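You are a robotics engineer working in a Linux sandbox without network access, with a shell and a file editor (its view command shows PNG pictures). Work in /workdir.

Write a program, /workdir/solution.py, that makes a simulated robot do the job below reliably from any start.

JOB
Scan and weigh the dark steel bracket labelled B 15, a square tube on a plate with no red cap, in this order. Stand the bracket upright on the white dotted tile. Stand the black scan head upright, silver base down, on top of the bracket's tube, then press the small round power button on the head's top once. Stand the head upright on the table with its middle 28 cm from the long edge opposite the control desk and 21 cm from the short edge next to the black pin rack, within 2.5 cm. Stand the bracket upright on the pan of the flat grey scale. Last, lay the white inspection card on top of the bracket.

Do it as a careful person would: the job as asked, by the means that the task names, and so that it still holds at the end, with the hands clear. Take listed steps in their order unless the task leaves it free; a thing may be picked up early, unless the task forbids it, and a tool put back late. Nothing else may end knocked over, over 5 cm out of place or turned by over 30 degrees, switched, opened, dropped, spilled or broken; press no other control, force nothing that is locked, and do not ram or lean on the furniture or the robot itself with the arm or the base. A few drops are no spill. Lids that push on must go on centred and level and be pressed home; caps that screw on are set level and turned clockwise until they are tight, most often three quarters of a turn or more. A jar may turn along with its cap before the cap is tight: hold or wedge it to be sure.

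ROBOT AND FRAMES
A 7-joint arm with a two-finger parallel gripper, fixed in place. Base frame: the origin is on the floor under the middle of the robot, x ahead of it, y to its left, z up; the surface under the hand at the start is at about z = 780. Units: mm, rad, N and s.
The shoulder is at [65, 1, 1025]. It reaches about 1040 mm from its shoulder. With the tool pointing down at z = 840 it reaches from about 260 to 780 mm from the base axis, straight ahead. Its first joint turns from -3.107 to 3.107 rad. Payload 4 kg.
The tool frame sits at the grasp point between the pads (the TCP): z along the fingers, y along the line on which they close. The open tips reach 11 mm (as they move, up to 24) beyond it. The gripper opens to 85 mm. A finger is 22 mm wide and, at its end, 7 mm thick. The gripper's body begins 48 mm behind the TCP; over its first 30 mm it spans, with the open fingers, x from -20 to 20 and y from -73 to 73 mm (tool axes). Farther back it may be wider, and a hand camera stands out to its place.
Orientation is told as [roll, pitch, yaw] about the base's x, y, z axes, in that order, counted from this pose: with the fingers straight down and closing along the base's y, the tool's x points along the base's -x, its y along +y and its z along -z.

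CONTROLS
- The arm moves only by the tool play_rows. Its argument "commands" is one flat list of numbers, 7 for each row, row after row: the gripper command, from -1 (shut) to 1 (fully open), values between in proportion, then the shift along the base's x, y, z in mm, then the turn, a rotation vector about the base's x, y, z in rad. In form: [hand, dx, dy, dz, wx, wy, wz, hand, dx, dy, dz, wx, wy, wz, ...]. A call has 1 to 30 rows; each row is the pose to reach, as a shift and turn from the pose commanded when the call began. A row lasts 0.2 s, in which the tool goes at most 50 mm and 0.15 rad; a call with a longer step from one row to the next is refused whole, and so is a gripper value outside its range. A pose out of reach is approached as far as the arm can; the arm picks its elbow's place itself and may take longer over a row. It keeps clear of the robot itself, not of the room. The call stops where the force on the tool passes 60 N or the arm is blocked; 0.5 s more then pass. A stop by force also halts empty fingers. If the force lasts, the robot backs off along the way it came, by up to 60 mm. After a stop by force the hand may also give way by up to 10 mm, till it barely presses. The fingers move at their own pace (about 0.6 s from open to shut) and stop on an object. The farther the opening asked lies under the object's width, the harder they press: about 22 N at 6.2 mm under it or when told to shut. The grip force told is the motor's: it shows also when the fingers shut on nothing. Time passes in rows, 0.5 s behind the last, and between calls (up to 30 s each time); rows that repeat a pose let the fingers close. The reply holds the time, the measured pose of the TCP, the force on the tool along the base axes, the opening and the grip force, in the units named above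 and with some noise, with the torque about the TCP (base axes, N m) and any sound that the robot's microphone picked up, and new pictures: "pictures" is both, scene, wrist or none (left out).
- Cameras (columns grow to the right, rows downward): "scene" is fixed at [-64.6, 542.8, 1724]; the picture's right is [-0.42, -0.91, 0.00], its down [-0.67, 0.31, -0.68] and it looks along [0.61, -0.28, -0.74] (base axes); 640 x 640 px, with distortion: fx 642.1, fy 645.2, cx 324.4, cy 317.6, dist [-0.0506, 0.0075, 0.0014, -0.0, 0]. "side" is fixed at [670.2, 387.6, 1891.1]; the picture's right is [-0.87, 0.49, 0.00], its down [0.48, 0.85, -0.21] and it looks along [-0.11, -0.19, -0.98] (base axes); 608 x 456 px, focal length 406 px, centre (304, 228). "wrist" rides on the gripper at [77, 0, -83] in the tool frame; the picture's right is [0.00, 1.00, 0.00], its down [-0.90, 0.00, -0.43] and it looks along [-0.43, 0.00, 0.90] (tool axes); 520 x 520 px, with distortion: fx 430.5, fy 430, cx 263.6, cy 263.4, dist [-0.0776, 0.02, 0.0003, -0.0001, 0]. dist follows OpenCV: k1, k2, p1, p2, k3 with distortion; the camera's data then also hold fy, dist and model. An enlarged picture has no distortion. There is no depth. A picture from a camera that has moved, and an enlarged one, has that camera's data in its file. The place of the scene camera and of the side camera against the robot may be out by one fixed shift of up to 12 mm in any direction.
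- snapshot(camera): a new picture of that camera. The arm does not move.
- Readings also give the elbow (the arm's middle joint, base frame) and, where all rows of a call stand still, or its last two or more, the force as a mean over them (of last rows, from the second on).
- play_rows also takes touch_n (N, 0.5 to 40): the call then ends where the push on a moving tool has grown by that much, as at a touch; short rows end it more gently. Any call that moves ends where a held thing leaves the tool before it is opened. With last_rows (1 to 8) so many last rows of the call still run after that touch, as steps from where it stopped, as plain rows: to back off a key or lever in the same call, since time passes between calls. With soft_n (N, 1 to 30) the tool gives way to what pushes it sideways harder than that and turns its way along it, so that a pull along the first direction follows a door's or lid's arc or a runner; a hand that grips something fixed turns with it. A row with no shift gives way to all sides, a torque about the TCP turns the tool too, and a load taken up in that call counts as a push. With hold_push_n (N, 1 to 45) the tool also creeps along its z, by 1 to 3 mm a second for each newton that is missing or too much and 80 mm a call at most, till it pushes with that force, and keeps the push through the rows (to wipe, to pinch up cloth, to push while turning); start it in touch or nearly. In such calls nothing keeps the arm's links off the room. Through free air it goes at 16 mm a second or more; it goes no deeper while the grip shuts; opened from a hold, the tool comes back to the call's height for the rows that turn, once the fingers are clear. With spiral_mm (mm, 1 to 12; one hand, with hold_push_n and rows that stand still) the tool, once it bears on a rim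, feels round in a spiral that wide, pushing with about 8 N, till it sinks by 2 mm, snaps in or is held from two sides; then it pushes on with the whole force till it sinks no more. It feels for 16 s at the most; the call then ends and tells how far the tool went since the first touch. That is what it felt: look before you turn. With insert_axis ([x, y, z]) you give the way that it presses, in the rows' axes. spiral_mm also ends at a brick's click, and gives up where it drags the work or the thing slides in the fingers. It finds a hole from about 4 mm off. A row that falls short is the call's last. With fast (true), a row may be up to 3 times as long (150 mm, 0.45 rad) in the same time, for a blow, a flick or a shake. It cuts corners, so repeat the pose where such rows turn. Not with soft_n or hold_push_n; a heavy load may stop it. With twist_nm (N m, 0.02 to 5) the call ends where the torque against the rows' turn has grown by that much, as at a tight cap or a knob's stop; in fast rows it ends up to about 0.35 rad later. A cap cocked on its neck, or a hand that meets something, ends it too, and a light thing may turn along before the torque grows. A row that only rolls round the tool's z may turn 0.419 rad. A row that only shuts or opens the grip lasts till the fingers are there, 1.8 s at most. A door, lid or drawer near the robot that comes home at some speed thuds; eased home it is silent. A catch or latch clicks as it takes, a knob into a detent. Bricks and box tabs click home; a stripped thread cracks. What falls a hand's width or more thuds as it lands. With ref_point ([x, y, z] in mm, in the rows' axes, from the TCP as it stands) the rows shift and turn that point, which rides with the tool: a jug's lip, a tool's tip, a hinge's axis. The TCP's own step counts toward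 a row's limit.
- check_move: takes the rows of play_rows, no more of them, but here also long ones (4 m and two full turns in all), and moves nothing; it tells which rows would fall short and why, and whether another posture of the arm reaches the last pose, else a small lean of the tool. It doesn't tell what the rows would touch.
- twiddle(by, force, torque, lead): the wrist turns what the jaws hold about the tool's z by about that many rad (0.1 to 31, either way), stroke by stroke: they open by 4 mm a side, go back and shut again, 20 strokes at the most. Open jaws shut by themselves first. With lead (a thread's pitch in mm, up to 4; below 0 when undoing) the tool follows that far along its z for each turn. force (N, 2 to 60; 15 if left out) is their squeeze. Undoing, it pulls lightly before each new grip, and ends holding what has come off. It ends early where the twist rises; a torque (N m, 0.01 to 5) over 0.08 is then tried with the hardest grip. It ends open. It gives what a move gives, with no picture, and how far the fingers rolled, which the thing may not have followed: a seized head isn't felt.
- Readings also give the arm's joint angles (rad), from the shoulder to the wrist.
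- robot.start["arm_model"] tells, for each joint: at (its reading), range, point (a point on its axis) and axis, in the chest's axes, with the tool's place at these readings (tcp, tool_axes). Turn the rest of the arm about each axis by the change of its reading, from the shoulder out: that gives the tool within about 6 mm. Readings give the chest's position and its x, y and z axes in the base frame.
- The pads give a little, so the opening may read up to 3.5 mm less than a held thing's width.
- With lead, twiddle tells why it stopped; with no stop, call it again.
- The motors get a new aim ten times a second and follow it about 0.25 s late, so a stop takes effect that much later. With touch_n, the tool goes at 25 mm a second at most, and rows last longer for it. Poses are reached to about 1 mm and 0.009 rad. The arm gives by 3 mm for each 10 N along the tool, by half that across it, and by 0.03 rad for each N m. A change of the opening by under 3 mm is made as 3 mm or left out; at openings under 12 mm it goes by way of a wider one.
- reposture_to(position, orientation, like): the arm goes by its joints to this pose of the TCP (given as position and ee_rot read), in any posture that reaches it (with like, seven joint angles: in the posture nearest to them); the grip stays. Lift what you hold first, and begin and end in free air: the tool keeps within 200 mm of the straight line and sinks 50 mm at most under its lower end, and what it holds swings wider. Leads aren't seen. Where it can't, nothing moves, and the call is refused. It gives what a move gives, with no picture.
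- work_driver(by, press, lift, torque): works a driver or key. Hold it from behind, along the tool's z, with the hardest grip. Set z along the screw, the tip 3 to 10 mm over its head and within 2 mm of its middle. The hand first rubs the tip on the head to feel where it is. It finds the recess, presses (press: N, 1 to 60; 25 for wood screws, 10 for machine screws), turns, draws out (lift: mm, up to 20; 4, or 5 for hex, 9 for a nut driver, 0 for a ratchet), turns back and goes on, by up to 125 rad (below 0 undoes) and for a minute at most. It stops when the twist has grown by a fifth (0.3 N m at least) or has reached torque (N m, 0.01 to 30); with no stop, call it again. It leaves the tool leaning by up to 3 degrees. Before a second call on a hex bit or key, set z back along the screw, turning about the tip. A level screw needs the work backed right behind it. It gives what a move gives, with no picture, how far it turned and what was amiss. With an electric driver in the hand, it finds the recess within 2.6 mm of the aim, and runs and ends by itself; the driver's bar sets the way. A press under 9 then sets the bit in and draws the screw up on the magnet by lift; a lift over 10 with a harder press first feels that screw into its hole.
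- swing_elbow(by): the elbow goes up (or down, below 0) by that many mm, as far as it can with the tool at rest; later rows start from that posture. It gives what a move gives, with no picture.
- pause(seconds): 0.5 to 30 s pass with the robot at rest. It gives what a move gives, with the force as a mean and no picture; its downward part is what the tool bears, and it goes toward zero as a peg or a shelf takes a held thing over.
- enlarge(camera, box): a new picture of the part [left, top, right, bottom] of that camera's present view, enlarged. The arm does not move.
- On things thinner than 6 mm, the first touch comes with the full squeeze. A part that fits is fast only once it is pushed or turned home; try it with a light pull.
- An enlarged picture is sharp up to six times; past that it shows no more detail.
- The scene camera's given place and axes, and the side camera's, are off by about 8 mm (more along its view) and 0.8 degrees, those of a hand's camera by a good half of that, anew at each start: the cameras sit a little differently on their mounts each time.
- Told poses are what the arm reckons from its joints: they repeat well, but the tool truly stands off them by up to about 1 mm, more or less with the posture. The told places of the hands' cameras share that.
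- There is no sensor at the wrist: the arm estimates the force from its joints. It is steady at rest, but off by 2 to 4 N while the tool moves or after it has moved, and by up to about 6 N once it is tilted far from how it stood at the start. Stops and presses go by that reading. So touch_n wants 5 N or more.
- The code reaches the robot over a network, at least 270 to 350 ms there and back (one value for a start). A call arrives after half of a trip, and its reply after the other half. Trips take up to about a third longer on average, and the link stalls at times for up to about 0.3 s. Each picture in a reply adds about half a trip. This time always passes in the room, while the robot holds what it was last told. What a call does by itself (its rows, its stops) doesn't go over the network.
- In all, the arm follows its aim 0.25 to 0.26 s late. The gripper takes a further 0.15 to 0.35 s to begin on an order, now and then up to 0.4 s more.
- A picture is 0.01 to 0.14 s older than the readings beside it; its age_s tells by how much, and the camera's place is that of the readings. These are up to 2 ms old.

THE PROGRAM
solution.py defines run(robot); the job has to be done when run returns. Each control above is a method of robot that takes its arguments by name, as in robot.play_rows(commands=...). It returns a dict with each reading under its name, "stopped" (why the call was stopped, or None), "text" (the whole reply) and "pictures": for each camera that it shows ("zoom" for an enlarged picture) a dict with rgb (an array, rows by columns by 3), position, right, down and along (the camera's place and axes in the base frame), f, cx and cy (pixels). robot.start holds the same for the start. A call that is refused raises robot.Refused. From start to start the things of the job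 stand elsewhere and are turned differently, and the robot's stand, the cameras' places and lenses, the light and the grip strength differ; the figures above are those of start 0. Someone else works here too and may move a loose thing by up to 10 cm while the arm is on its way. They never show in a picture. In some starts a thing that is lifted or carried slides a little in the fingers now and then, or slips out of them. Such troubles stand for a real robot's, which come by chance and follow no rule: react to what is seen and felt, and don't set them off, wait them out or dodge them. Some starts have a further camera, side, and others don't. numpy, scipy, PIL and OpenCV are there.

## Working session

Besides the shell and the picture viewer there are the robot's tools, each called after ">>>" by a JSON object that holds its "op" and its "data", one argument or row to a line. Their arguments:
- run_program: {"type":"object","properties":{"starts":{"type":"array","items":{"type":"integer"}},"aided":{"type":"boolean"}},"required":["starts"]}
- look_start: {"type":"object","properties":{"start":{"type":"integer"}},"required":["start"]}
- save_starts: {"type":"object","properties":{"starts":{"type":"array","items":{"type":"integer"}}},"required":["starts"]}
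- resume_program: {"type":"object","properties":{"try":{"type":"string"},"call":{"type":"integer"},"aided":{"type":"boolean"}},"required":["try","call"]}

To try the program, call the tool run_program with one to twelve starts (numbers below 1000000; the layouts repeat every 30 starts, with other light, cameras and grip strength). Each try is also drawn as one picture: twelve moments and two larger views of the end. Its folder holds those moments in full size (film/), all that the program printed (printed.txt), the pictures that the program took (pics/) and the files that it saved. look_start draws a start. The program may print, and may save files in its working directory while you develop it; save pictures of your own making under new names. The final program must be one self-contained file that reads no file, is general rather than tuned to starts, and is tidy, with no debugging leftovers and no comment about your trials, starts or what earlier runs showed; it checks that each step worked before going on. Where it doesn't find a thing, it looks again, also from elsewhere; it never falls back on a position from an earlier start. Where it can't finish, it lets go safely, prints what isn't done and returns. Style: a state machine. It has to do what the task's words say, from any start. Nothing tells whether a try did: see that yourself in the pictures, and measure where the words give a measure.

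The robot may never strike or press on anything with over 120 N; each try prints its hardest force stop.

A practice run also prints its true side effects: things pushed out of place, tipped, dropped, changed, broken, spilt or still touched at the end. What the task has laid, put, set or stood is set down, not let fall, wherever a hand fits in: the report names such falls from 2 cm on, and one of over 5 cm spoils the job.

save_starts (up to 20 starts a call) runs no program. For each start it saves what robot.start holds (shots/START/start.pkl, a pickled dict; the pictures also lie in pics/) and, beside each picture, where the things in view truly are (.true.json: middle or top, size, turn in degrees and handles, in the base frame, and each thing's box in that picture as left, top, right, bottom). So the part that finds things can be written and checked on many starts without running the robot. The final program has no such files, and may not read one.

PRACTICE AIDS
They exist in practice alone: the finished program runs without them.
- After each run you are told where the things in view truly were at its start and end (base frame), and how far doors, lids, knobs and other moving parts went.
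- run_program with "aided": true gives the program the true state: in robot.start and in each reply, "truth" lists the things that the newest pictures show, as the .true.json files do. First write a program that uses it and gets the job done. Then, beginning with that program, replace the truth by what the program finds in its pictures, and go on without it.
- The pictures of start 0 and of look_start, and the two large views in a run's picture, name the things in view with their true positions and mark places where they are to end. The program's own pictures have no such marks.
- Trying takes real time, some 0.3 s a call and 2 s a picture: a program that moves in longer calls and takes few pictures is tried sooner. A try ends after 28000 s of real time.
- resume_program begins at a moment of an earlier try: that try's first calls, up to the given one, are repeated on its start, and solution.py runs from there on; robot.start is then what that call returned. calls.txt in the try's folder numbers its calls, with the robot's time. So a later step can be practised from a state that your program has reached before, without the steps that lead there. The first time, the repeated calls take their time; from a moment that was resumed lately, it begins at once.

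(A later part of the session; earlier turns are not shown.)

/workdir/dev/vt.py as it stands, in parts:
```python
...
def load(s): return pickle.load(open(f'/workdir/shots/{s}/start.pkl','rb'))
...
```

>>> {"op": "run_program", "data": {
  "starts": [7700,7701,7702,7703,7704,7705,7706,7707,7708,7715]
}}

```text
start 7700: the program ran to its end; ended at 513 s after 190 calls; force stops 0; side effects: none; picture: runs/037_start7700/film.png
truly, at the start (base frame, mm): welded bracket middle [504.0, 135.0, 815.0], turned 19.0 degrees; calibration tile middle [508.0, 439.0, 788.0], turned -115.0 degrees; black scan head middle [773.0, -10.0, 868.0], turned -90.0 degrees; scan head power button middle [792.0, -58.0, 923.0], slid to -0.0 (shut 0.0, open 2.0); welding table top top [715.0, 340.0, 780.0], turned 180.0 degrees; parts scale pan top [698.0, 262.0, 798.0], turned 180.0 degrees; index card middle [566.0, 563.0, 781.0], turned 8.0 degrees
truly, at the end (base frame, mm): welded bracket middle [706.0, 264.0, 833.0], turned 18.0 degrees; calibration tile middle [508.0, 439.0, 788.0], turned -115.0 degrees; black scan head middle [553.0, -119.0, 868.0], turned -152.0 degrees; scan head power button middle [519.0, -158.0, 923.0], slid to -0.0 (shut 0.0, open 2.0); welding table top top [715.0, 340.0, 780.0], turned 180.0 degrees; parts scale pan top [698.0, 262.0, 798.0], turned 180.0 degrees; index card middle [698.0, 261.0, 869.0], turned -35.0 degrees; pack catch lever middle [562.0, -113.0, 964.0], turned to 0.0 degrees (shut 0.0, open 90.0); battery pack middle [586.0, -101.0, 939.0], turned -152.0 degrees; large go gauge pin middle [855.0, -80.0, 817.0], turned 180.0 degrees; large no-go gauge pin middle [855.0, -134.0, 817.0], turned -160.0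 degrees
truly, parts that move: scan head power button slides from 0 (shut) to 2 (open) mm: -0 at the start, -0 to 1.5 on the way, -0 at the end; parts scale tare button slides from 0 (shut) to 2 (open) mm: -0 at the start, -0 to -0 on the way, -0 at the end; pack catch lever turns from 0 (shut) to 90 (open) degrees: 0 at the start, 0 to 0 on the way, 0 at the end; emergency stop button slides from 0 (shut) to 8 (open) mm: 0 at the start, 0 to 0 on the way, 0 at the end; reset button slides from 0 (shut) to 4 (open) mm: -0 at the start, -0 to -0 on the way, -0 at the end; hatch down button slides from 0 (shut) to 4 (open) mm: -0 at the start, -0 to -0 on the way, -0 at the end; near clamp arm turns from 0 (shut) to 55 (open) degrees: -0.3 at the start, -0.3 to -0.3 on the way, -0.3 at the end; far clamp lever turns from 0 (shut) to 90 (open) degrees: 0 at the start, 0 to 0 on the way, 0 at the end
The job is done.

start 7701: the program ran to its end; ended at 579 s after 213 calls; force stops 0; side effects: none; picture: runs/037_start7701/film.png
truly, at the start (base frame, mm): welded bracket middle [432.0, -99.0, 815.0], turned -63.0 degrees; calibration tile middle [439.0, 190.0, 788.0], turned 108.0 degrees; black scan head middle [586.0, 5.0, 868.0], turned -90.0 degrees; scan head power button middle [605.0, -43.0, 923.0], slid to -0.0 (shut 0.0, open 2.0); welding table top top [615.0, 390.0, 780.0], turned 180.0 degrees; parts scale pan top [650.0, 224.0, 798.0], turned 180.0 degrees; index card middle [457.0, 472.0, 781.0], turned -158.0 degrees; pack catch lever middle [586.0, 16.0, 964.0], turned to 0.0 degrees (shut 0.0, open 90.0); battery pack middle [586.0, 43.0, 939.0], turned -90.0 degrees; parts scale tare button middle [595.0, 328.0, 799.0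], slid to -0.0 (shut 0.0, open 2.0); parts scale middle [650.0, 242.0, 789.0], turned 180.0 degrees
truly, at the end (base frame, mm): welded bracket middle [653.0, 216.0, 833.0], turned -63.0 degrees; calibration tile middle [439.0, 190.0, 788.0], turned 108.0 degrees; black scan head middle [450.0, -69.0, 868.0], turned -90.0 degrees; scan head power button middle [469.0, -118.0, 923.0], slid to -0.0 (shut 0.0, open 2.0); welding table top top [615.0, 390.0, 780.0], turned 180.0 degrees; parts scale pan top [650.0, 224.0, 798.0], turned 180.0 degrees; index card middle [648.0, 224.0, 869.0], turned 145.0 degrees; pack catch lever middle [450.0, -58.0, 964.0], turned to 0.0 degrees (shut 0.0, open 90.0); battery pack middle [450.0, -31.0, 939.0], turned -90.0 degrees; medium go gauge pin middle [755.0, -137.0, 817.0], turned -140.0 degrees; large no-go gauge pin middle [755.0, -84.0, 817.0], turned -160.0 degrees; small go gauge pin middle [755.0, -190.0, 817.0], turned -120.0 degrees; large go gauge pin middle [755.0, -30.0, 817.0], turned 180.0 degrees
truly, parts that move: scan head power button slides from 0 (shut) to 2 (open) mm: -0 at the start, -0 to 1.5 on the way, -0 at the end; pack catch lever turns from 0 (shut) to 90 (open) degrees: 0 at the start, 0 to 0 on the way, 0 at the end; parts scale tare button slides from 0 (shut) to 2 (open) mm: -0 at the start, -0 to -0 on the way, -0 at the end; hatch down button slides from 0 (shut) to 4 (open) mm: -0 at the start, -0 to -0 on the way, -0 at the end; hatch up button slides from 0 (shut) to 4 (open) mm: -0 at the start, -0 to -0 on the way, -0 at the end; extraction switch turns from 0 (shut) to 90 (open) degrees: 0 at the start, 0 to 0 on the way, 0 at the end; emergency stop button slides from 0 (shut) to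 8 (open) mm: 0 at the start, 0 to 0 on the way, 0 at the end; reset button slides from 0 (shut) to 4 (open) mm: -0 at the start, -0 to -0 on the way, -0 at the end
The job is done.

start 7702: the program ran to its end; ended at 522 s after 194 calls; force stops 0; side effects: none; picture: runs/037_start7702/film.png
truly, at the start (base frame, mm): welded bracket middle [435.0, -26.0, 815.0], turned -26.0 degrees; calibration tile middle [474.0, 317.0, 788.0], turned -125.0 degrees; black scan head middle [640.0, 188.0, 868.0], turned -90.0 degrees; scan head power button middle [659.0, 140.0, 923.0], slid to -0.0 (shut 0.0, open 2.0); welding table top top [665.0, 390.0, 780.0], turned 180.0 degrees; parts scale pan top [700.0, 409.0, 798.0], turned 180.0 degrees; index card middle [518.0, 528.0, 781.0], turned 44.0 degrees
truly, at the end (base frame, mm): welded bracket middle [709.0, 405.0, 833.0], turned -25.0 degrees; calibration tile middle [474.0, 317.0, 788.0], turned -125.0 degrees; black scan head middle [503.0, -69.0, 868.0], turned -120.0 degrees; scan head power button middle [495.0, -120.0, 923.0], slid to -0.0 (shut 0.0, open 2.0); welding table top top [665.0, 390.0, 780.0], turned 180.0 degrees; parts scale pan top [700.0, 409.0, 798.0], turned 180.0 degrees; index card middle [702.0, 410.0, 869.0], turned -35.0 degrees; pack catch lever middle [509.0, -60.0, 964.0], turned to 0.0 degrees (shut 0.0, open 90.0); battery pack middle [522.0, -36.0, 939.0], turned -120.0 degrees; large go gauge pin middle [805.0, -30.0, 817.0], turned 180.0 degrees; large no-go gauge pin middle [805.0, -84.0, 817.0], turned -160.0 degrees
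truly, parts that move: scan head power button slides from 0 (shut) to 2 (open) mm: -0 at the start, -0 to 1.4 on the way, -0 at the end; pack catch lever turns from 0 (shut) to 90 (open) degrees: 0 at the start, 0 to 0 on the way, 0 at the end; parts scale tare button slides from 0 (shut) to 2 (open) mm: -0 at the start, -0 to -0 on the way, -0 at the end; emergency stop button slides from 0 (shut) to 8 (open) mm: 0 at the start, 0 to 0 on the way, 0 at the end; reset button slides from 0 (shut) to 4 (open) mm: -0 at the start, -0 to -0 on the way, -0 at the end; near clamp lever turns from 0 (shut) to 90 (open) degrees: 0 at the start, 0 to 0 on the way, 0 at the end; far clamp lever turns from 0 (shut) to 90 (open) degrees: 0 at the start, 0 to 0 on the way, 0 at the end; near clamp arm turns from 0 (shut) to 55 (open) degrees: -0.3 at the start, -0.3 to -0.3 on the way, -0.3 at the end
Could not slide the card over the table's edge: the card is not where it was seen.
The job is done.

start 7703: the program ran to its end; ended at 619 s after 235 calls; force stops 0; side effects: none; picture: runs/037_start7703/film.png
truly, at the start (base frame, mm): welded bracket middle [363.0, 22.0, 815.0], turned 114.0 degrees; calibration tile middle [551.0, 358.0, 788.0], turned -32.0 degrees; black scan head middle [753.0, 98.0, 868.0], turned -90.0 degrees; scan head power button middle [772.0, 50.0, 923.0], slid to -0.0 (shut 0.0, open 2.0); welding table top top [715.0, 440.0, 780.0], turned 180.0 degrees; parts scale pan top [750.0, 328.0, 798.0], turned 180.0 degrees; index card middle [654.0, 587.0, 781.0], turned 8.0 degrees; pack catch lever middle [753.0, 109.0, 964.0], turned to 0.0 degrees (shut 0.0, open 90.0)
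truly, at the end (base frame, mm): welded bracket middle [749.0, 336.0, 833.0], turned 114.0 degrees; calibration tile middle [551.0, 358.0, 788.0], turned -32.0 degrees; black scan head middle [550.0, -19.0, 868.0], turned -119.0 degrees; scan head power button middle [543.0, -70.0, 923.0], slid to -0.0 (shut 0.0, open 2.0); welding table top top [715.0, 440.0, 780.0], turned 180.0 degrees; parts scale pan top [750.0, 328.0, 798.0], turned 180.0 degrees; index card middle [751.0, 329.0, 869.0], turned -35.0 degrees; pack catch lever middle [556.0, -9.0, 964.0], turned to 0.0 degrees (shut 0.0, open 90.0); battery pack middle [569.0, 14.0, 939.0], turned -119.0 degrees; large go gauge pin middle [855.0, 20.0, 817.0], turned 180.0 degrees; large no-go gauge pin middle [855.0, -34.0, 817.0], turned -160.0 degrees; medium go gauge pin middle [855.0, -87.0, 817.0], turned -140.0 degrees
truly, parts that move: scan head power button slides from 0 (shut) to 2 (open) mm: -0 at the start, -0 to 1.5 on the way, -0 at the end; pack catch lever turns from 0 (shut) to 90 (open) degrees: 0 at the start, 0 to 0 on the way, 0 at the end; parts scale tare button slides from 0 (shut) to 2 (open) mm: -0 at the start, -0 to -0 on the way, -0 at the end; emergency stop button slides from 0 (shut) to 8 (open) mm: 0 at the start, 0 to 0 on the way, 0 at the end; reset button slides from 0 (shut) to 4 (open) mm: -0 at the start, -0 to -0 on the way, -0 at the end; near clamp arm turns from 0 (shut) to 55 (open) degrees: -0.3 at the start, -0.3 to -0.3 on the way, -0.3 at the end; near clamp lever turns from 0 (shut) to 90 (open) degrees: 0 at the start, 0 to 0 on the way, 0 at the end; air supply valve turns from 0 (shut) to 90 (open) degrees: 90 at the start, 90 to 90 on the way, 90 at the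 end
Could not stand the scan head on the bracket: a move was cut short (stopped in row 7: the held thing left the tool; the commanded pose is now the measured one).
The job is done.

start 7704: the program ran to its end; ended at 572 s after 225 calls; force stops 0; side effects: none; picture: runs/037_start7704/film.png
truly, at the start (base frame, mm): welded bracket middle [430.0, -73.0, 815.0], turned 2.0 degrees; calibration tile middle [390.0, 173.0, 788.0], turned 123.0 degrees; black scan head middle [643.0, 62.0, 868.0], turned -90.0 degrees; scan head power button middle [662.0, 14.0, 923.0], slid to -0.0 (shut 0.0, open 2.0); welding table top top [615.0, 390.0, 780.0], turned 180.0 degrees; parts scale pan top [697.0, 312.0, 798.0], turned 180.0 degrees; index card middle [555.0, 276.0, 781.0], turned 87.0 degrees; pack catch lever middle [643.0, 73.0, 964.0], turned to 0.0 degrees (shut 0.0, open 90.0); battery pack middle [643.0, 100.0, 939.0], turned -90.0 degrees
truly, at the end (base frame, mm): welded bracket middle [707.0, 311.0, 833.0], turned 2.0 degrees; calibration tile middle [390.0, 173.0, 788.0], turned 123.0 degrees; black scan head middle [453.0, -68.0, 868.0], turned -120.0 degrees; scan head power button middle [445.0, -119.0, 923.0], slid to -0.0 (shut 0.0, open 2.0); welding table top top [615.0, 390.0, 780.0], turned 180.0 degrees; parts scale pan top [697.0, 312.0, 798.0], turned 180.0 degrees; index card middle [698.0, 310.0, 869.0], turned -35.0 degrees; pack catch lever middle [458.0, -59.0, 964.0], turned to 0.0 degrees (shut 0.0, open 90.0); battery pack middle [472.0, -35.0, 939.0], turned -120.0 degrees; large go gauge pin middle [755.0, -30.0, 817.0], turned 180.0 degrees; large no-go gauge pin middle [755.0, -84.0, 817.0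], turned -160.0 degrees; medium go gauge pin middle [755.0, -137.0, 817.0], turned -140.0 degrees; small go gauge pin middle [755.0, -190.0, 817.0], turned -120.0 degrees
truly, parts that move: scan head power button slides from 0 (shut) to 2 (open) mm: -0 at the start, -0 to 1.5 on the way, -0 at the end; pack catch lever turns from 0 (shut) to 90 (open) degrees: 0 at the start, 0 to 0 on the way, 0 at the end; parts scale tare button slides from 0 (shut) to 2 (open) mm: -0 at the start, -0 to -0 on the way, -0 at the end; near clamp arm turns from 0 (shut) to 55 (open) degrees: -0.3 at the start, -0.3 to -0.3 on the way, -0.3 at the end; emergency stop button slides from 0 (shut) to 8 (open) mm: 0 at the start, 0 to 0 on the way, 0 at the end; reset button slides from 0 (shut) to 4 (open) mm: -0 at the start, -0 to -0 on the way, -0 at the end; far clamp lever turns from 0 (shut) to 90 (open) degrees: 0 at the start, 0 to 0 on the way, 0 at the end; near clamp lever turns from 0 (shut) to 90 (open) degrees: 0 at the start, 0 to 0 on the way, 0 at the end
The job is done.

start 7705: the program ran to its end; ended at 526 s after 199 calls; force stops 0; side effects: none; picture: runs/037_start7705/film.png
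truly, at the start (base frame, mm): welded bracket middle [349.0, 55.0, 815.0], turned -105.0 degrees; calibration tile middle [341.0, 413.0, 788.0], turned -43.0 degrees; black scan head middle [648.0, 93.0, 868.0], turned -90.0 degrees; scan head power button middle [667.0, 45.0, 923.0], slid to -0.0 (shut 0.0, open 2.0); welding table top top [715.0, 390.0, 780.0], turned 180.0 degrees; parts scale pan top [718.0, 312.0, 798.0], turned 180.0 degrees; index card middle [657.0, 563.0, 781.0], turned -27.0 degrees; pack catch lever middle [648.0, 104.0, 964.0], turned to 0.0 degrees (shut 0.0, open 90.0); battery pack middle [648.0, 131.0, 939.0], turned -90.0 degrees
truly, at the end (base frame, mm): welded bracket middle [717.0, 305.0, 833.0], turned -104.0 degrees; calibration tile middle [341.0, 413.0, 788.0], turned -43.0 degrees; black scan head middle [553.0, -68.0, 868.0], turned -120.0 degrees; scan head power button middle [546.0, -119.0, 923.0], slid to -0.0 (shut 0.0, open 2.0); welding table top top [715.0, 390.0, 780.0], turned 180.0 degrees; parts scale pan top [718.0, 312.0, 798.0], turned 180.0 degrees; index card middle [718.0, 313.0, 869.0], turned -36.0 degrees; pack catch lever middle [559.0, -58.0, 964.0], turned to 0.0 degrees (shut 0.0, open 90.0); battery pack middle [572.0, -35.0, 939.0], turned -120.0 degrees; large go gauge pin middle [855.0, -30.0, 817.0], turned 180.0 degrees; large no-go gauge pin middle [855.0, -84.0, 817.0], turned -160.0 degrees
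truly, parts that move: scan head power button slides from 0 (shut) to 2 (open) mm: -0 at the start, -0 to 1.3 on the way, -0 at the end; pack catch lever turns from 0 (shut) to 90 (open) degrees: 0 at the start, 0 to 0 on the way, 0 at the end; parts scale tare button slides from 0 (shut) to 2 (open) mm: -0 at the start, -0 to -0 on the way, -0 at the end; emergency stop button slides from 0 (shut) to 8 (open) mm: 0 at the start, 0 to 0 on the way, 0 at the end; reset button slides from 0 (shut) to 4 (open) mm: -0 at the start, -0 to -0 on the way, -0 at the end; far clamp lever turns from 0 (shut) to 90 (open) degrees: 0 at the start, 0 to 0 on the way, 0 at the end; hatch down button slides from 0 (shut) to 4 (open) mm: -0 at the start, -0 to -0 on the way, -0 at the end; hatch up button slides from 0 (shut) to 4 (open) mm: -0 at the start, -0 to -0 on the way, -0 at the end
The job is done.

start 7706: the program ran to its end; ended at 521 s after 185 calls; force stops 0; side effects: none; picture: runs/037_start7706/film.png
truly, at the start (base frame, mm): welded bracket middle [482.0, 89.0, 815.0], turned 35.0 degrees; calibration tile middle [505.0, 537.0, 788.0], turned 110.0 degrees; black scan head middle [762.0, 145.0, 868.0], turned -90.0 degrees; scan head power button middle [781.0, 97.0, 923.0], slid to -0.0 (shut 0.0, open 2.0); welding table top top [715.0, 440.0, 780.0], turned 180.0 degrees; parts scale pan top [750.0, 450.0, 798.0], turned 180.0 degrees; index card middle [507.0, 360.0, 781.0], turned 177.0 degrees
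truly, at the end (base frame, mm): welded bracket middle [756.0, 456.0, 833.0], turned 35.0 degrees; calibration tile middle [505.0, 537.0, 788.0], turned 110.0 degrees; black scan head middle [552.0, -19.0, 868.0], turned -120.0 degrees; scan head power button middle [545.0, -70.0, 923.0], slid to -0.0 (shut 0.0, open 2.0); welding table top top [715.0, 440.0, 780.0], turned 180.0 degrees; parts scale pan top [750.0, 450.0, 798.0], turned 180.0 degrees; index card middle [747.0, 451.0, 869.0], turned -160.0 degrees; pack catch lever middle [558.0, -9.0, 964.0], turned to 0.0 degrees (shut 0.0, open 90.0); battery pack middle [572.0, 14.0, 939.0], turned -120.0 degrees; medium go gauge pin middle [855.0, -87.0, 817.0], turned -140.0 degrees; large no-go gauge pin middle [855.0, -34.0, 817.0], turned -160.0 degrees; small go gauge pin middle [855.0, -140.0, 817.0], turned -120.0 degrees; large go gauge pin middle [855.0, 20.0, 817.0], turned 180.0 degrees
truly, parts that move: scan head power button slides from 0 (shut) to 2 (open) mm: -0 at the start, -0 to 1.5 on the way, -0 at the end; parts scale tare button slides from 0 (shut) to 2 (open) mm: -0 at the start, -0 to -0 on the way, -0 at the end; pack catch lever turns from 0 (shut) to 90 (open) degrees: 0 at the start, 0 to 0 on the way, 0 at the end; emergency stop button slides from 0 (shut) to 8 (open) mm: 0 at the start, 0 to 0 on the way, 0 at the end; reset button slides from 0 (shut) to 4 (open) mm: -0 at the start, -0 to -0 on the way, -0 at the end; near clamp arm turns from 0 (shut) to 55 (open) degrees: -0.3 at the start, -0.3 to -0.3 on the way, -0.3 at the end; hatch down button slides from 0 (shut) to 4 (open) mm: -0 at the start, -0 to -0 on the way, -0 at the end; near clamp lever turns from 0 (shut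) to 90 (open) degrees: 0 at the start, 0 to 0 on the way, 0 at the end
The job is done.

start 7707: the program ran to its end; ended at 546 s after 201 calls; force stops 0; side effects: none; picture: runs/037_start7707/film.png
truly, at the start (base frame, mm): welded bracket middle [610.0, -125.0, 815.0], turned 25.0 degrees; calibration tile middle [543.0, 189.0, 788.0], turned -178.0 degrees; black scan head middle [818.0, 42.0, 868.0], turned -90.0 degrees; scan head power button middle [837.0, -6.0, 923.0], slid to -0.0 (shut 0.0, open 2.0); welding table top top [715.0, 340.0, 780.0], turned 180.0 degrees; parts scale pan top [696.0, 262.0, 798.0], turned 180.0 degrees; index card middle [560.0, 633.0, 781.0], turned -53.0 degrees
truly, at the end (base frame, mm): welded bracket middle [704.0, 265.0, 833.0], turned 24.0 degrees; calibration tile middle [543.0, 189.0, 788.0], turned -178.0 degrees; black scan head middle [551.0, -120.0, 868.0], turned -121.0 degrees; scan head power button middle [542.0, -171.0, 923.0], slid to -0.0 (shut 0.0, open 2.0); welding table top top [715.0, 340.0, 780.0], turned 180.0 degrees; parts scale pan top [696.0, 262.0, 798.0], turned 180.0 degrees; index card middle [694.0, 261.0, 869.0], turned -38.0 degrees; pack catch lever middle [557.0, -110.0, 964.0], turned to 0.0 degrees (shut 0.0, open 90.0); battery pack middle [571.0, -87.0, 939.0], turned -121.0 degrees; large go gauge pin middle [855.0, -80.0, 817.0], turned 180.0 degrees; large no-go gauge pin middle [855.0, -134.0, 817.0], turned -160.0 degrees
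truly, parts that move: scan head power button slides from 0 (shut) to 2 (open) mm: -0 at the start, -0 to 1.5 on the way, -0 at the end; parts scale tare button slides from 0 (shut) to 2 (open) mm: -0 at the start, -0 to -0 on the way, -0 at the end; pack catch lever turns from 0 (shut) to 90 (open) degrees: 0 at the start, 0 to 0 on the way, 0 at the end; emergency stop button slides from 0 (shut) to 8 (open) mm: 0 at the start, 0 to 0 on the way, 0 at the end; near clamp arm turns from 0 (shut) to 55 (open) degrees: -0.3 at the start, -0.3 to -0.3 on the way, -0.3 at the end; reset button slides from 0 (shut) to 4 (open) mm: -0 at the start, -0 to -0 on the way, -0 at the end; hatch down button slides from 0 (shut) to 4 (open) mm: -0 at the start, -0 to -0 on the way, -0 at the end; hatch up button slides from 0 (shut) to 4 (open) mm: -0 at the start, -0 to -0 on the way, -0 at the end
The job is done.

start 7708: the program ran to its end; ended at 540 s after 200 calls; force stops 0; side effects: none; picture: runs/037_start7708/film.png
truly, at the start (base frame, mm): welded bracket middle [461.0, 117.0, 815.0], turned 165.0 degrees; calibration tile middle [383.0, 366.0, 788.0], turned 35.0 degrees; black scan head middle [753.0, 15.0, 868.0], turned -90.0 degrees; scan head power button middle [772.0, -33.0, 923.0], slid to -0.0 (shut 0.0, open 2.0); welding table top top [715.0, 390.0, 780.0], turned 180.0 degrees; parts scale pan top [797.0, 312.0, 798.0], turned 180.0 degrees; index card middle [652.0, 606.0, 781.0], turned 29.0 degrees
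truly, at the end (base frame, mm): welded bracket middle [792.0, 314.0, 833.0], turned 165.0 degrees; calibration tile middle [383.0, 366.0, 788.0], turned 35.0 degrees; black scan head middle [551.0, -69.0, 868.0], turned -120.0 degrees; scan head power button middle [543.0, -121.0, 923.0], slid to -0.0 (shut 0.0, open 2.0); welding table top top [715.0, 390.0, 780.0], turned 180.0 degrees; parts scale pan top [797.0, 312.0, 798.0], turned 180.0 degrees; index card middle [792.0, 312.0, 869.0], turned -36.0 degrees; pack catch lever middle [557.0, -60.0, 964.0], turned to 0.0 degrees (shut 0.0, open 90.0); battery pack middle [570.0, -37.0, 939.0], turned -120.0 degrees; medium go gauge pin middle [855.0, -137.0, 817.0], turned -140.0 degrees; large no-go gauge pin middle [855.0, -84.0, 817.0], turned -160.0 degrees; small go gauge pin middle [855.0, -190.0, 817.0], turned -120.0 degrees; large go gauge pin middle [855.0, -30.0, 817.0], turned 180.0 degrees
truly, parts that move: scan head power button slides from 0 (shut) to 2 (open) mm: -0 at the start, -0 to 1.5 on the way, -0 at the end; parts scale tare button slides from 0 (shut) to 2 (open) mm: -0 at the start, -0 to -0 on the way, -0 at the end; pack catch lever turns from 0 (shut) to 90 (open) degrees: 0 at the start, 0 to 0 on the way, 0 at the end; near clamp arm turns from 0 (shut) to 55 (open) degrees: -0.3 at the start, -0.3 to -0.3 on the way, -0.3 at the end; emergency stop button slides from 0 (shut) to 8 (open) mm: 0 at the start, 0 to 0 on the way, 0 at the end; reset button slides from 0 (shut) to 4 (open) mm: -0 at the start, -0 to -0 on the way, -0 at the end; far clamp lever turns from 0 (shut) to 90 (open) degrees: 0 at the start, 0 to 0 on the way, 0 at the end; hatch down button slides from 0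 (shut) to 4 (open) mm: -0 at the start, -0 to -0 on the way, -0 at the end
The job is done.

start 7715: the program ran to its end; ended at 539 s after 198 calls; force stops 0; side effects: none; picture: runs/037_start7715/film.png
truly, at the start (base frame, mm): welded bracket middle [508.0, -88.0, 815.0], turned 111.0 degrees; calibration tile middle [266.0, 182.0, 788.0], turned -100.0 degrees; black scan head middle [583.0, 101.0, 868.0], turned -90.0 degrees; scan head power button middle [602.0, 53.0, 923.0], slid to -0.0 (shut 0.0, open 2.0); welding table top top [665.0, 390.0, 780.0], turned 180.0 degrees; parts scale pan top [648.0, 312.0, 798.0], turned 180.0 degrees; index card middle [478.0, 289.0, 781.0], turned -13.0 degrees; pack catch lever middle [583.0, 112.0, 964.0], turned to 0.0 degrees (shut 0.0, open 90.0); battery pack middle [583.0, 139.0, 939.0], turned -90.0 degrees
truly, at the end (base frame, mm): welded bracket middle [646.0, 320.0, 833.0], turned 111.0 degrees; calibration tile middle [266.0, 182.0, 788.0], turned -100.0 degrees; black scan head middle [501.0, -69.0, 868.0], turned -91.0 degrees; scan head power button middle [519.0, -118.0, 923.0], slid to -0.0 (shut 0.0, open 2.0); welding table top top [665.0, 390.0, 780.0], turned 180.0 degrees; parts scale pan top [648.0, 312.0, 798.0], turned 180.0 degrees; index card middle [649.0, 312.0, 869.0], turned -43.0 degrees; pack catch lever middle [501.0, -58.0, 964.0], turned to 0.0 degrees (shut 0.0, open 90.0); battery pack middle [501.0, -31.0, 939.0], turned -91.0 degrees; large go gauge pin middle [805.0, -30.0, 817.0], turned 180.0 degrees; large no-go gauge pin middle [805.0, -84.0, 817.0], turned -160.0 degrees; medium go gauge pin middle [805.0, -137.0, 817.0], turned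 -140.0 degrees
truly, parts that move: scan head power button slides from 0 (shut) to 2 (open) mm: -0 at the start, -0 to 1.5 on the way, -0 at the end; pack catch lever turns from 0 (shut) to 90 (open) degrees: 0 at the start, 0 to 0 on the way, 0 at the end; parts scale tare button slides from 0 (shut) to 2 (open) mm: -0 at the start, -0 to -0 on the way, -0 at the end; emergency stop button slides from 0 (shut) to 8 (open) mm: 0 at the start, 0 to 0 on the way, 0 at the end; reset button slides from 0 (shut) to 4 (open) mm: -0 at the start, -0 to -0 on the way, -0 at the end; far clamp lever turns from 0 (shut) to 90 (open) degrees: 0 at the start, 0 to 0 on the way, 0 at the end; near clamp lever turns from 0 (shut) to 90 (open) degrees: 0 at the start, 0 to 0 on the way, 0 at the end; hatch down button slides from 0 (shut) to 4 (open) mm: -0 at the start, -0 to -0 on the way, -0 at the end
The job is done.
```

```bash
cd /workdir && python3 - <<'E'
import math
# start: table top, head end, pan top, bracket end, card end
R={7700:((715,340),(553,-119),(698,262),(706,264),(698,261)),7701:((615,390),(450,-69),(650,224),(653,216),(648,224)),
7702:((665,390),(503,-69),(700,409),(709,405),(702,410)),7703:((715,440),(550,-19),(750,328),(749,336),(751,329)),
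7704:((615,390),(453,-68),(697,312),(707,311),(698,310)),7705:((715,390),(553,-68),(718,312),(717,305),(718,313)),
7706:((715,440),(552,-19),(750,450),(756,456),(747,451)),7707:((715,340),(551,-120),(696,262),(704,265),(694,261)),
7708:((715,390),(551,-69),(797,312),(792,314),(792,312)),7715:((665,390),(501,-69),(648,312),(646,320),(649,312))}
for s,(t,h,p,b,c) in R.items():
    print(s,'head from long edge',h[0]-(t[0]-445),'from short edge',h[1]-(t[1]-670),'| bracket off pan middle %.0f'%math.dist(p,b),'| card off bracket middle %.0f'%math.dist(c,b))
E
grep -n -i -B3 -A6 "left the tool" runs/037_start7703/calls.txt | cut -c1-260
```

```text
7700 head from long edge 283 from short edge 211 | bracket off pan middle 8 | card off bracket middle 9
7701 head from long edge 280 from short edge 211 | bracket off pan middle 9 | card off bracket middle 9
7702 head from long edge 283 from short edge 211 | bracket off pan middle 10 | card off bracket middle 9
7703 head from long edge 280 from short edge 211 | bracket off pan middle 8 | card off bracket middle 7
7704 head from long edge 283 from short edge 212 | bracket off pan middle 10 | card off bracket middle 9
7705 head from long edge 283 from short edge 212 | bracket off pan middle 7 | card off bracket middle 8
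7706 head from long edge 282 from short edge 211 | bracket off pan middle 8 | card off bracket middle 10
7707 head from long edge 281 from short edge 210 | bracket off pan middle 9 | card off bracket middle 11
7708 head from long edge 281 from short edge 211 | bracket off pan middle 5 | card off bracket middle 2
7715 head from long edge 281 from short edge 211 | bracket off pan middle 8 | card off bracket middle 9
```

View /workdir/runs/037_start7703/film.png

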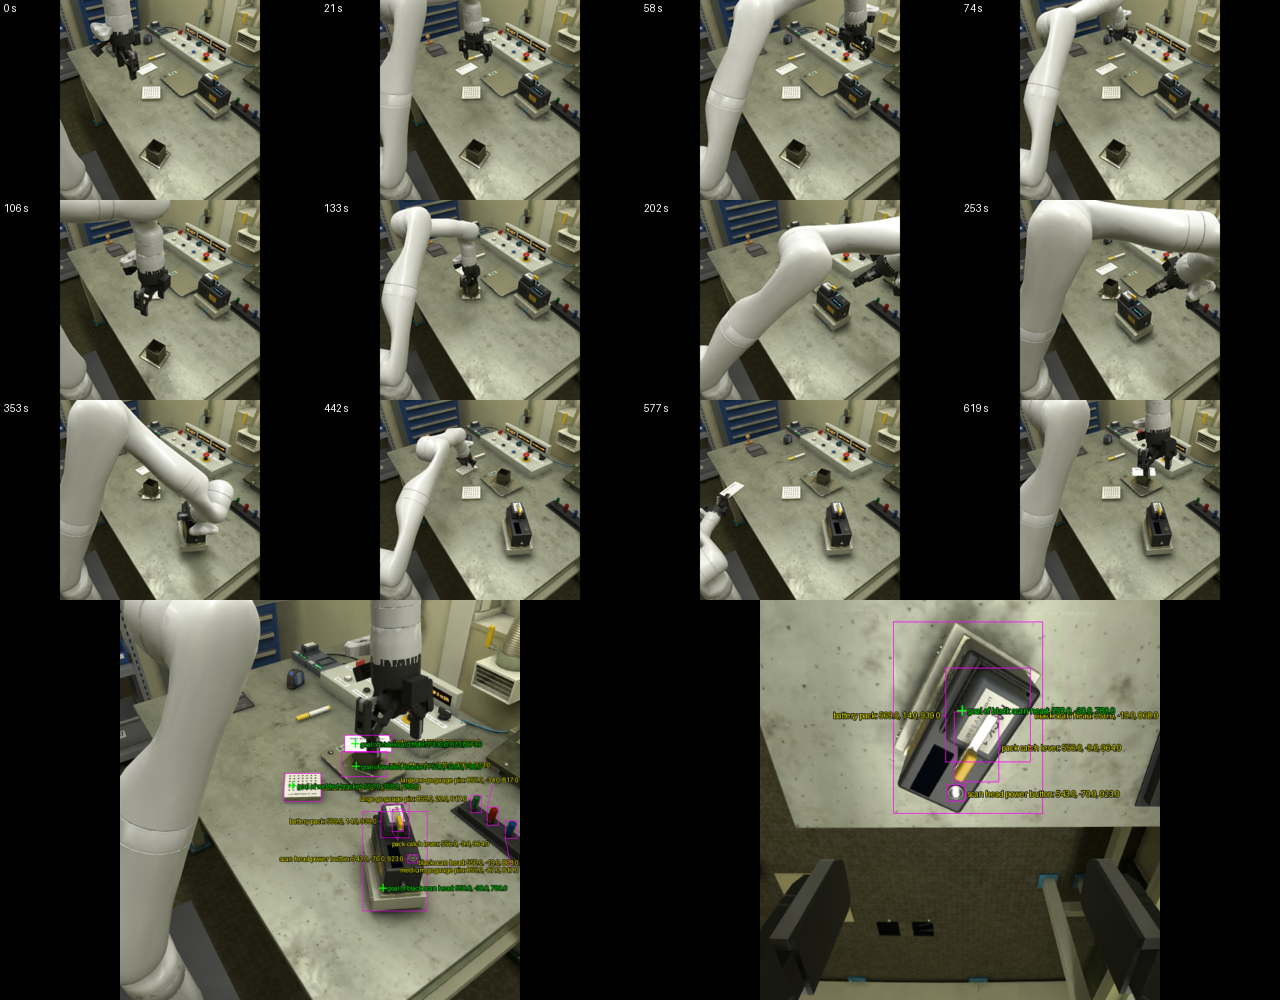

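```bash
cd /workdir && head -5 runs/037_start7703/calls.txt | cut -c1-250; for d in runs/037_*; do echo $d $(grep -c -i click $d/calls.txt) $(ls $d/pics/*.png | wc -l); done; ls runs/037_start7703/ runs/037_start7703/film; grep -n "touch_n" runs/037_start7703/calls.txt | cut -c1-200
```

```text
1 0.2 s snapshot
2 7.6 s play_rows
3 9.2 s play_rows
4 9.5 s snapshot
5 15.4 s play_rows
runs/037_start7700 0 66
runs/037_start7701 0 78
runs/037_start7702 0 68
runs/037_start7703 0 79
runs/037_start7704 0 76
runs/037_start7705 0 69
runs/037_start7706 0 64
runs/037_start7707 0 69
runs/037_start7708 0 68
runs/037_start7715 0 68
runs/037_start7703/:
calls.txt
film
film.png
pics
printed.txt
solution.py

runs/037_start7703/film:
00_0s.png
01_21s.png
02_58s.png
03_74s.png
04_106s.png
05_133s.png
06_202s.png
07_253s.png
08_353s.png
09_442s.png
10_577s.png
11_619s.png
```

```bash
cd /workdir && cat > dev/x4.py <<'E'
import glob,json,cv2,numpy as np
# the wrist pictures just before and after the press: those taken while the camera looks at the raised head
rows=[]
for d in sorted(glob.glob('runs/037_*')):
    fs=sorted(glob.glob(d+'/pics/*_wrist.png'))
    info=[(f,json.load(open(f[:-4]+'.json'))) for f in fs]
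    calls=[l.split() for l in open(d+'/calls.txt')]
    snaps=[int(c[0]) for c in calls if c[3]=='snapshot']
    allp=[f for f in sorted(glob.glob(d+'/pics/*.png')) if not f.split('/')[-1].startswith('000_')]
    # two snapshots in a row with the same camera place = sight + lamps_lit before the press
    k=[i for i in range(len(snaps)-1) if snaps[i+1]==snaps[i]+1 and allp[i].endswith('wrist.png') and allp[i+1].endswith('wrist.png')]
    print(d,len(snaps),len(allp),[snaps[i] for i in k])
    i=k[0]
    ims=[cv2.resize(cv2.imread(allp[j]),(250,250),interpolation=cv2.INTER_AREA) for j in (i-1,i+1,i+3)]
    cv2.putText(ims[0],d[-4:],(4,20),0,0.7,(0,0,255),2)
    rows.append(np.hstack(ims))
cv2.imwrite('v/press037.png',np.hstack([np.vstack(rows[:5]),np.vstack(rows[5:])]))
E
python3 dev/x4.py
```

```text
runs/037_start7700 63 63 [90]
runs/037_start7701 75 75 [83]
runs/037_start7702 65 65 [70]
runs/037_start7703 76 76 [110]
runs/037_start7704 73 73 [70]
runs/037_start7705 66 66 [73]
runs/037_start7706 61 61 [89]
runs/037_start7707 66 66 [88]
runs/037_start7708 65 65 [88]
runs/037_start7715 65 65 [71]
```

View /workdir/v/press037.png

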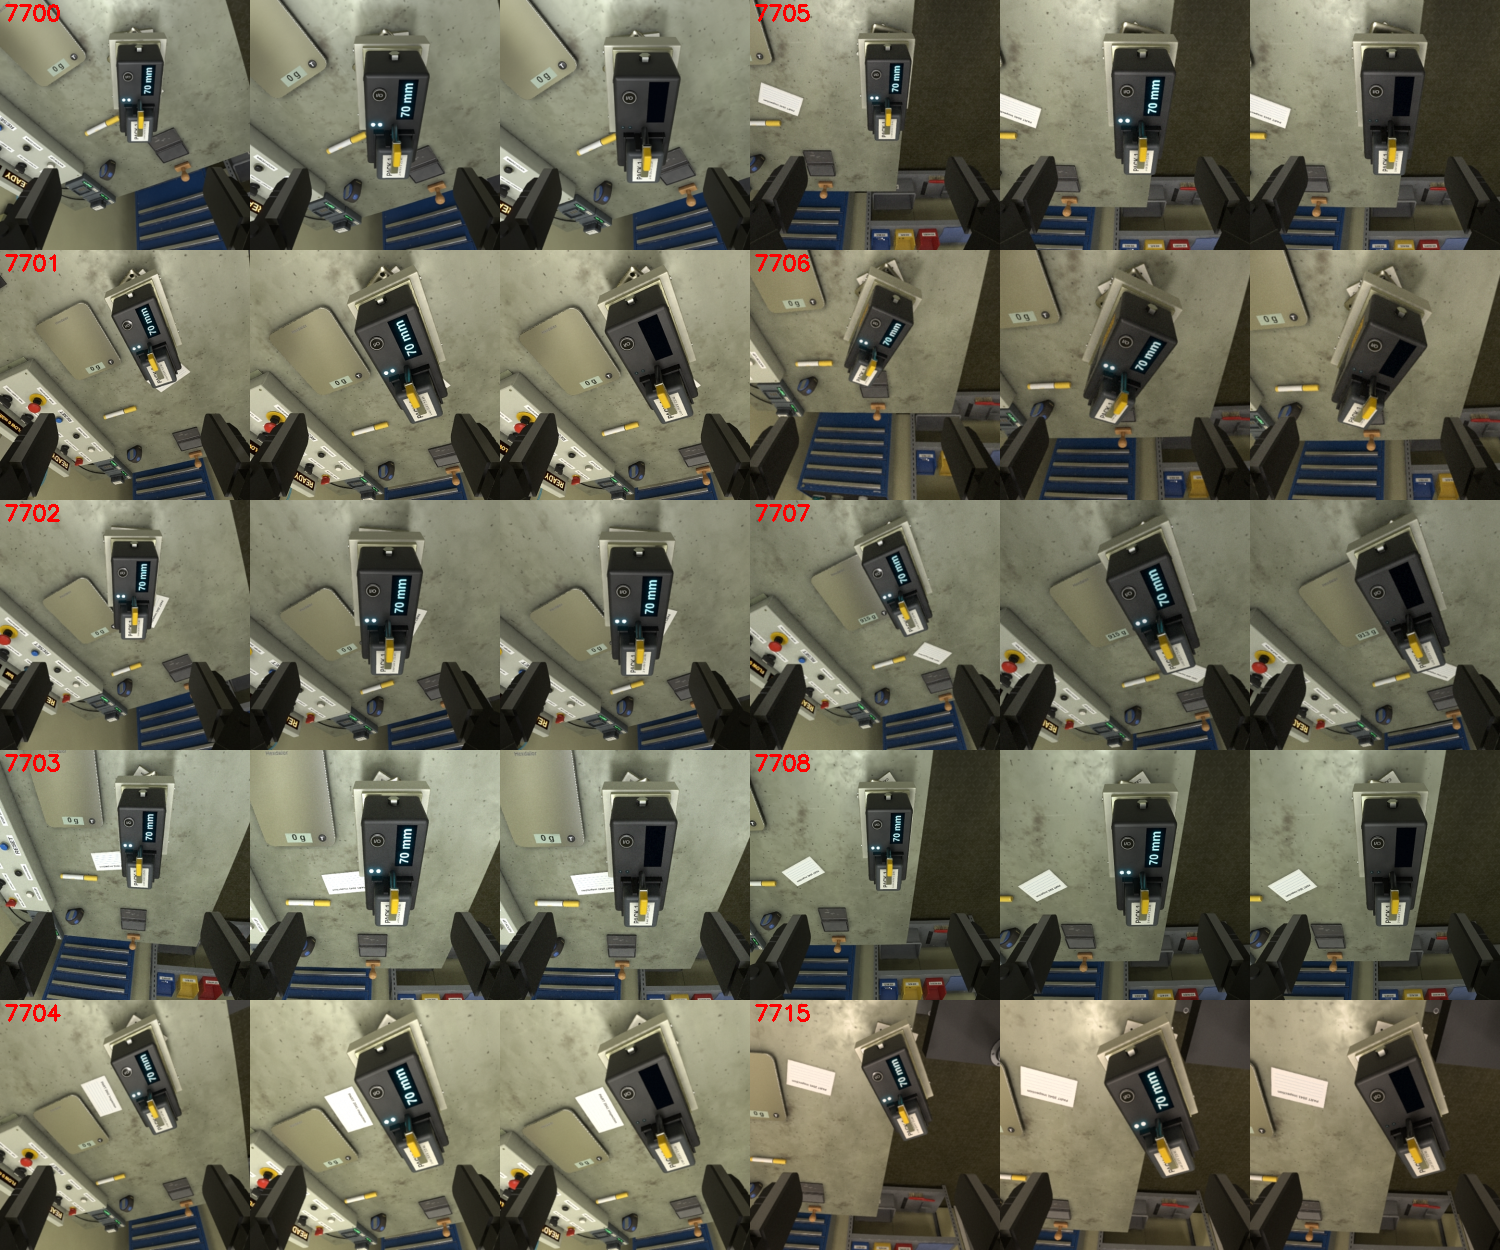

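```bash
cd /workdir && sed -n 62,95p runs/037_start7702/calls.txt; python3 - <<'E'
import glob,cv2,numpy as np
def sheet(d,lo,hi,name,size=300,cols=5):
    calls=[l.split() for l in open(d+'/calls.txt')]
    snaps=[int(c[0]) for c in calls if c[3]=='snapshot']
    allp=[f for f in sorted(glob.glob(d+'/pics/*.png')) if not f.split('/')[-1].startswith('000_')]
    ims=[]
    for n,f in zip(snaps,allp):
        if lo<=n<=hi:
            im=cv2.resize(cv2.imread(f),(size,size),interpolation=cv2.INTER_AREA); cv2.putText(im,f'{n} '+f.split('/')[-1][:3],(4,20),0,0.7,(0,0,255),2); ims.append(im)
    while len(ims)%cols: ims.append(ims[0]*0)
    cv2.imwrite(name,np.vstack([np.hstack(ims[i:i+cols]) for i in range(0,len(ims),cols)]))
sheet('runs/037_start7702',69,104,'v/a.png')
sheet('runs/037_start7707',30,92,'v/b.png')
E
```

```text
62 177.8 s play_rows
63 180.7 s play_rows
64 183.4 s play_rows
65 186.2 s play_rows
66 186.6 s snapshot
67 190.8 s play_rows
68 191.2 s snapshot
69 195.4 s play_rows
70 195.8 s snapshot
71 198.0 s snapshot
72 201.3 s play_rows
73 204.0 s play_rows
74 204.3 s snapshot
75 207.0 s play_rows
76 212.1 s play_rows
77 215.4 s play_rows
78 217.8 s play_rows
79 218.2 s snapshot
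80 220.9 s play_rows
81 224.3 s play_rows
82 224.7 s snapshot
83 229.1 s play_rows
84 229.5 s snapshot
85 233.5 s play_rows
86 233.8 s snapshot
87 237.5 s play_rows
88 239.6 s play_rows
89 242.8 s play_rows
90 249.6 s play_rows
91 251.3 s play_rows
92 255.3 s play_rows
93 257.4 s play_rows
94 260.1 s play_rows
95 263.1 s play_rows
```

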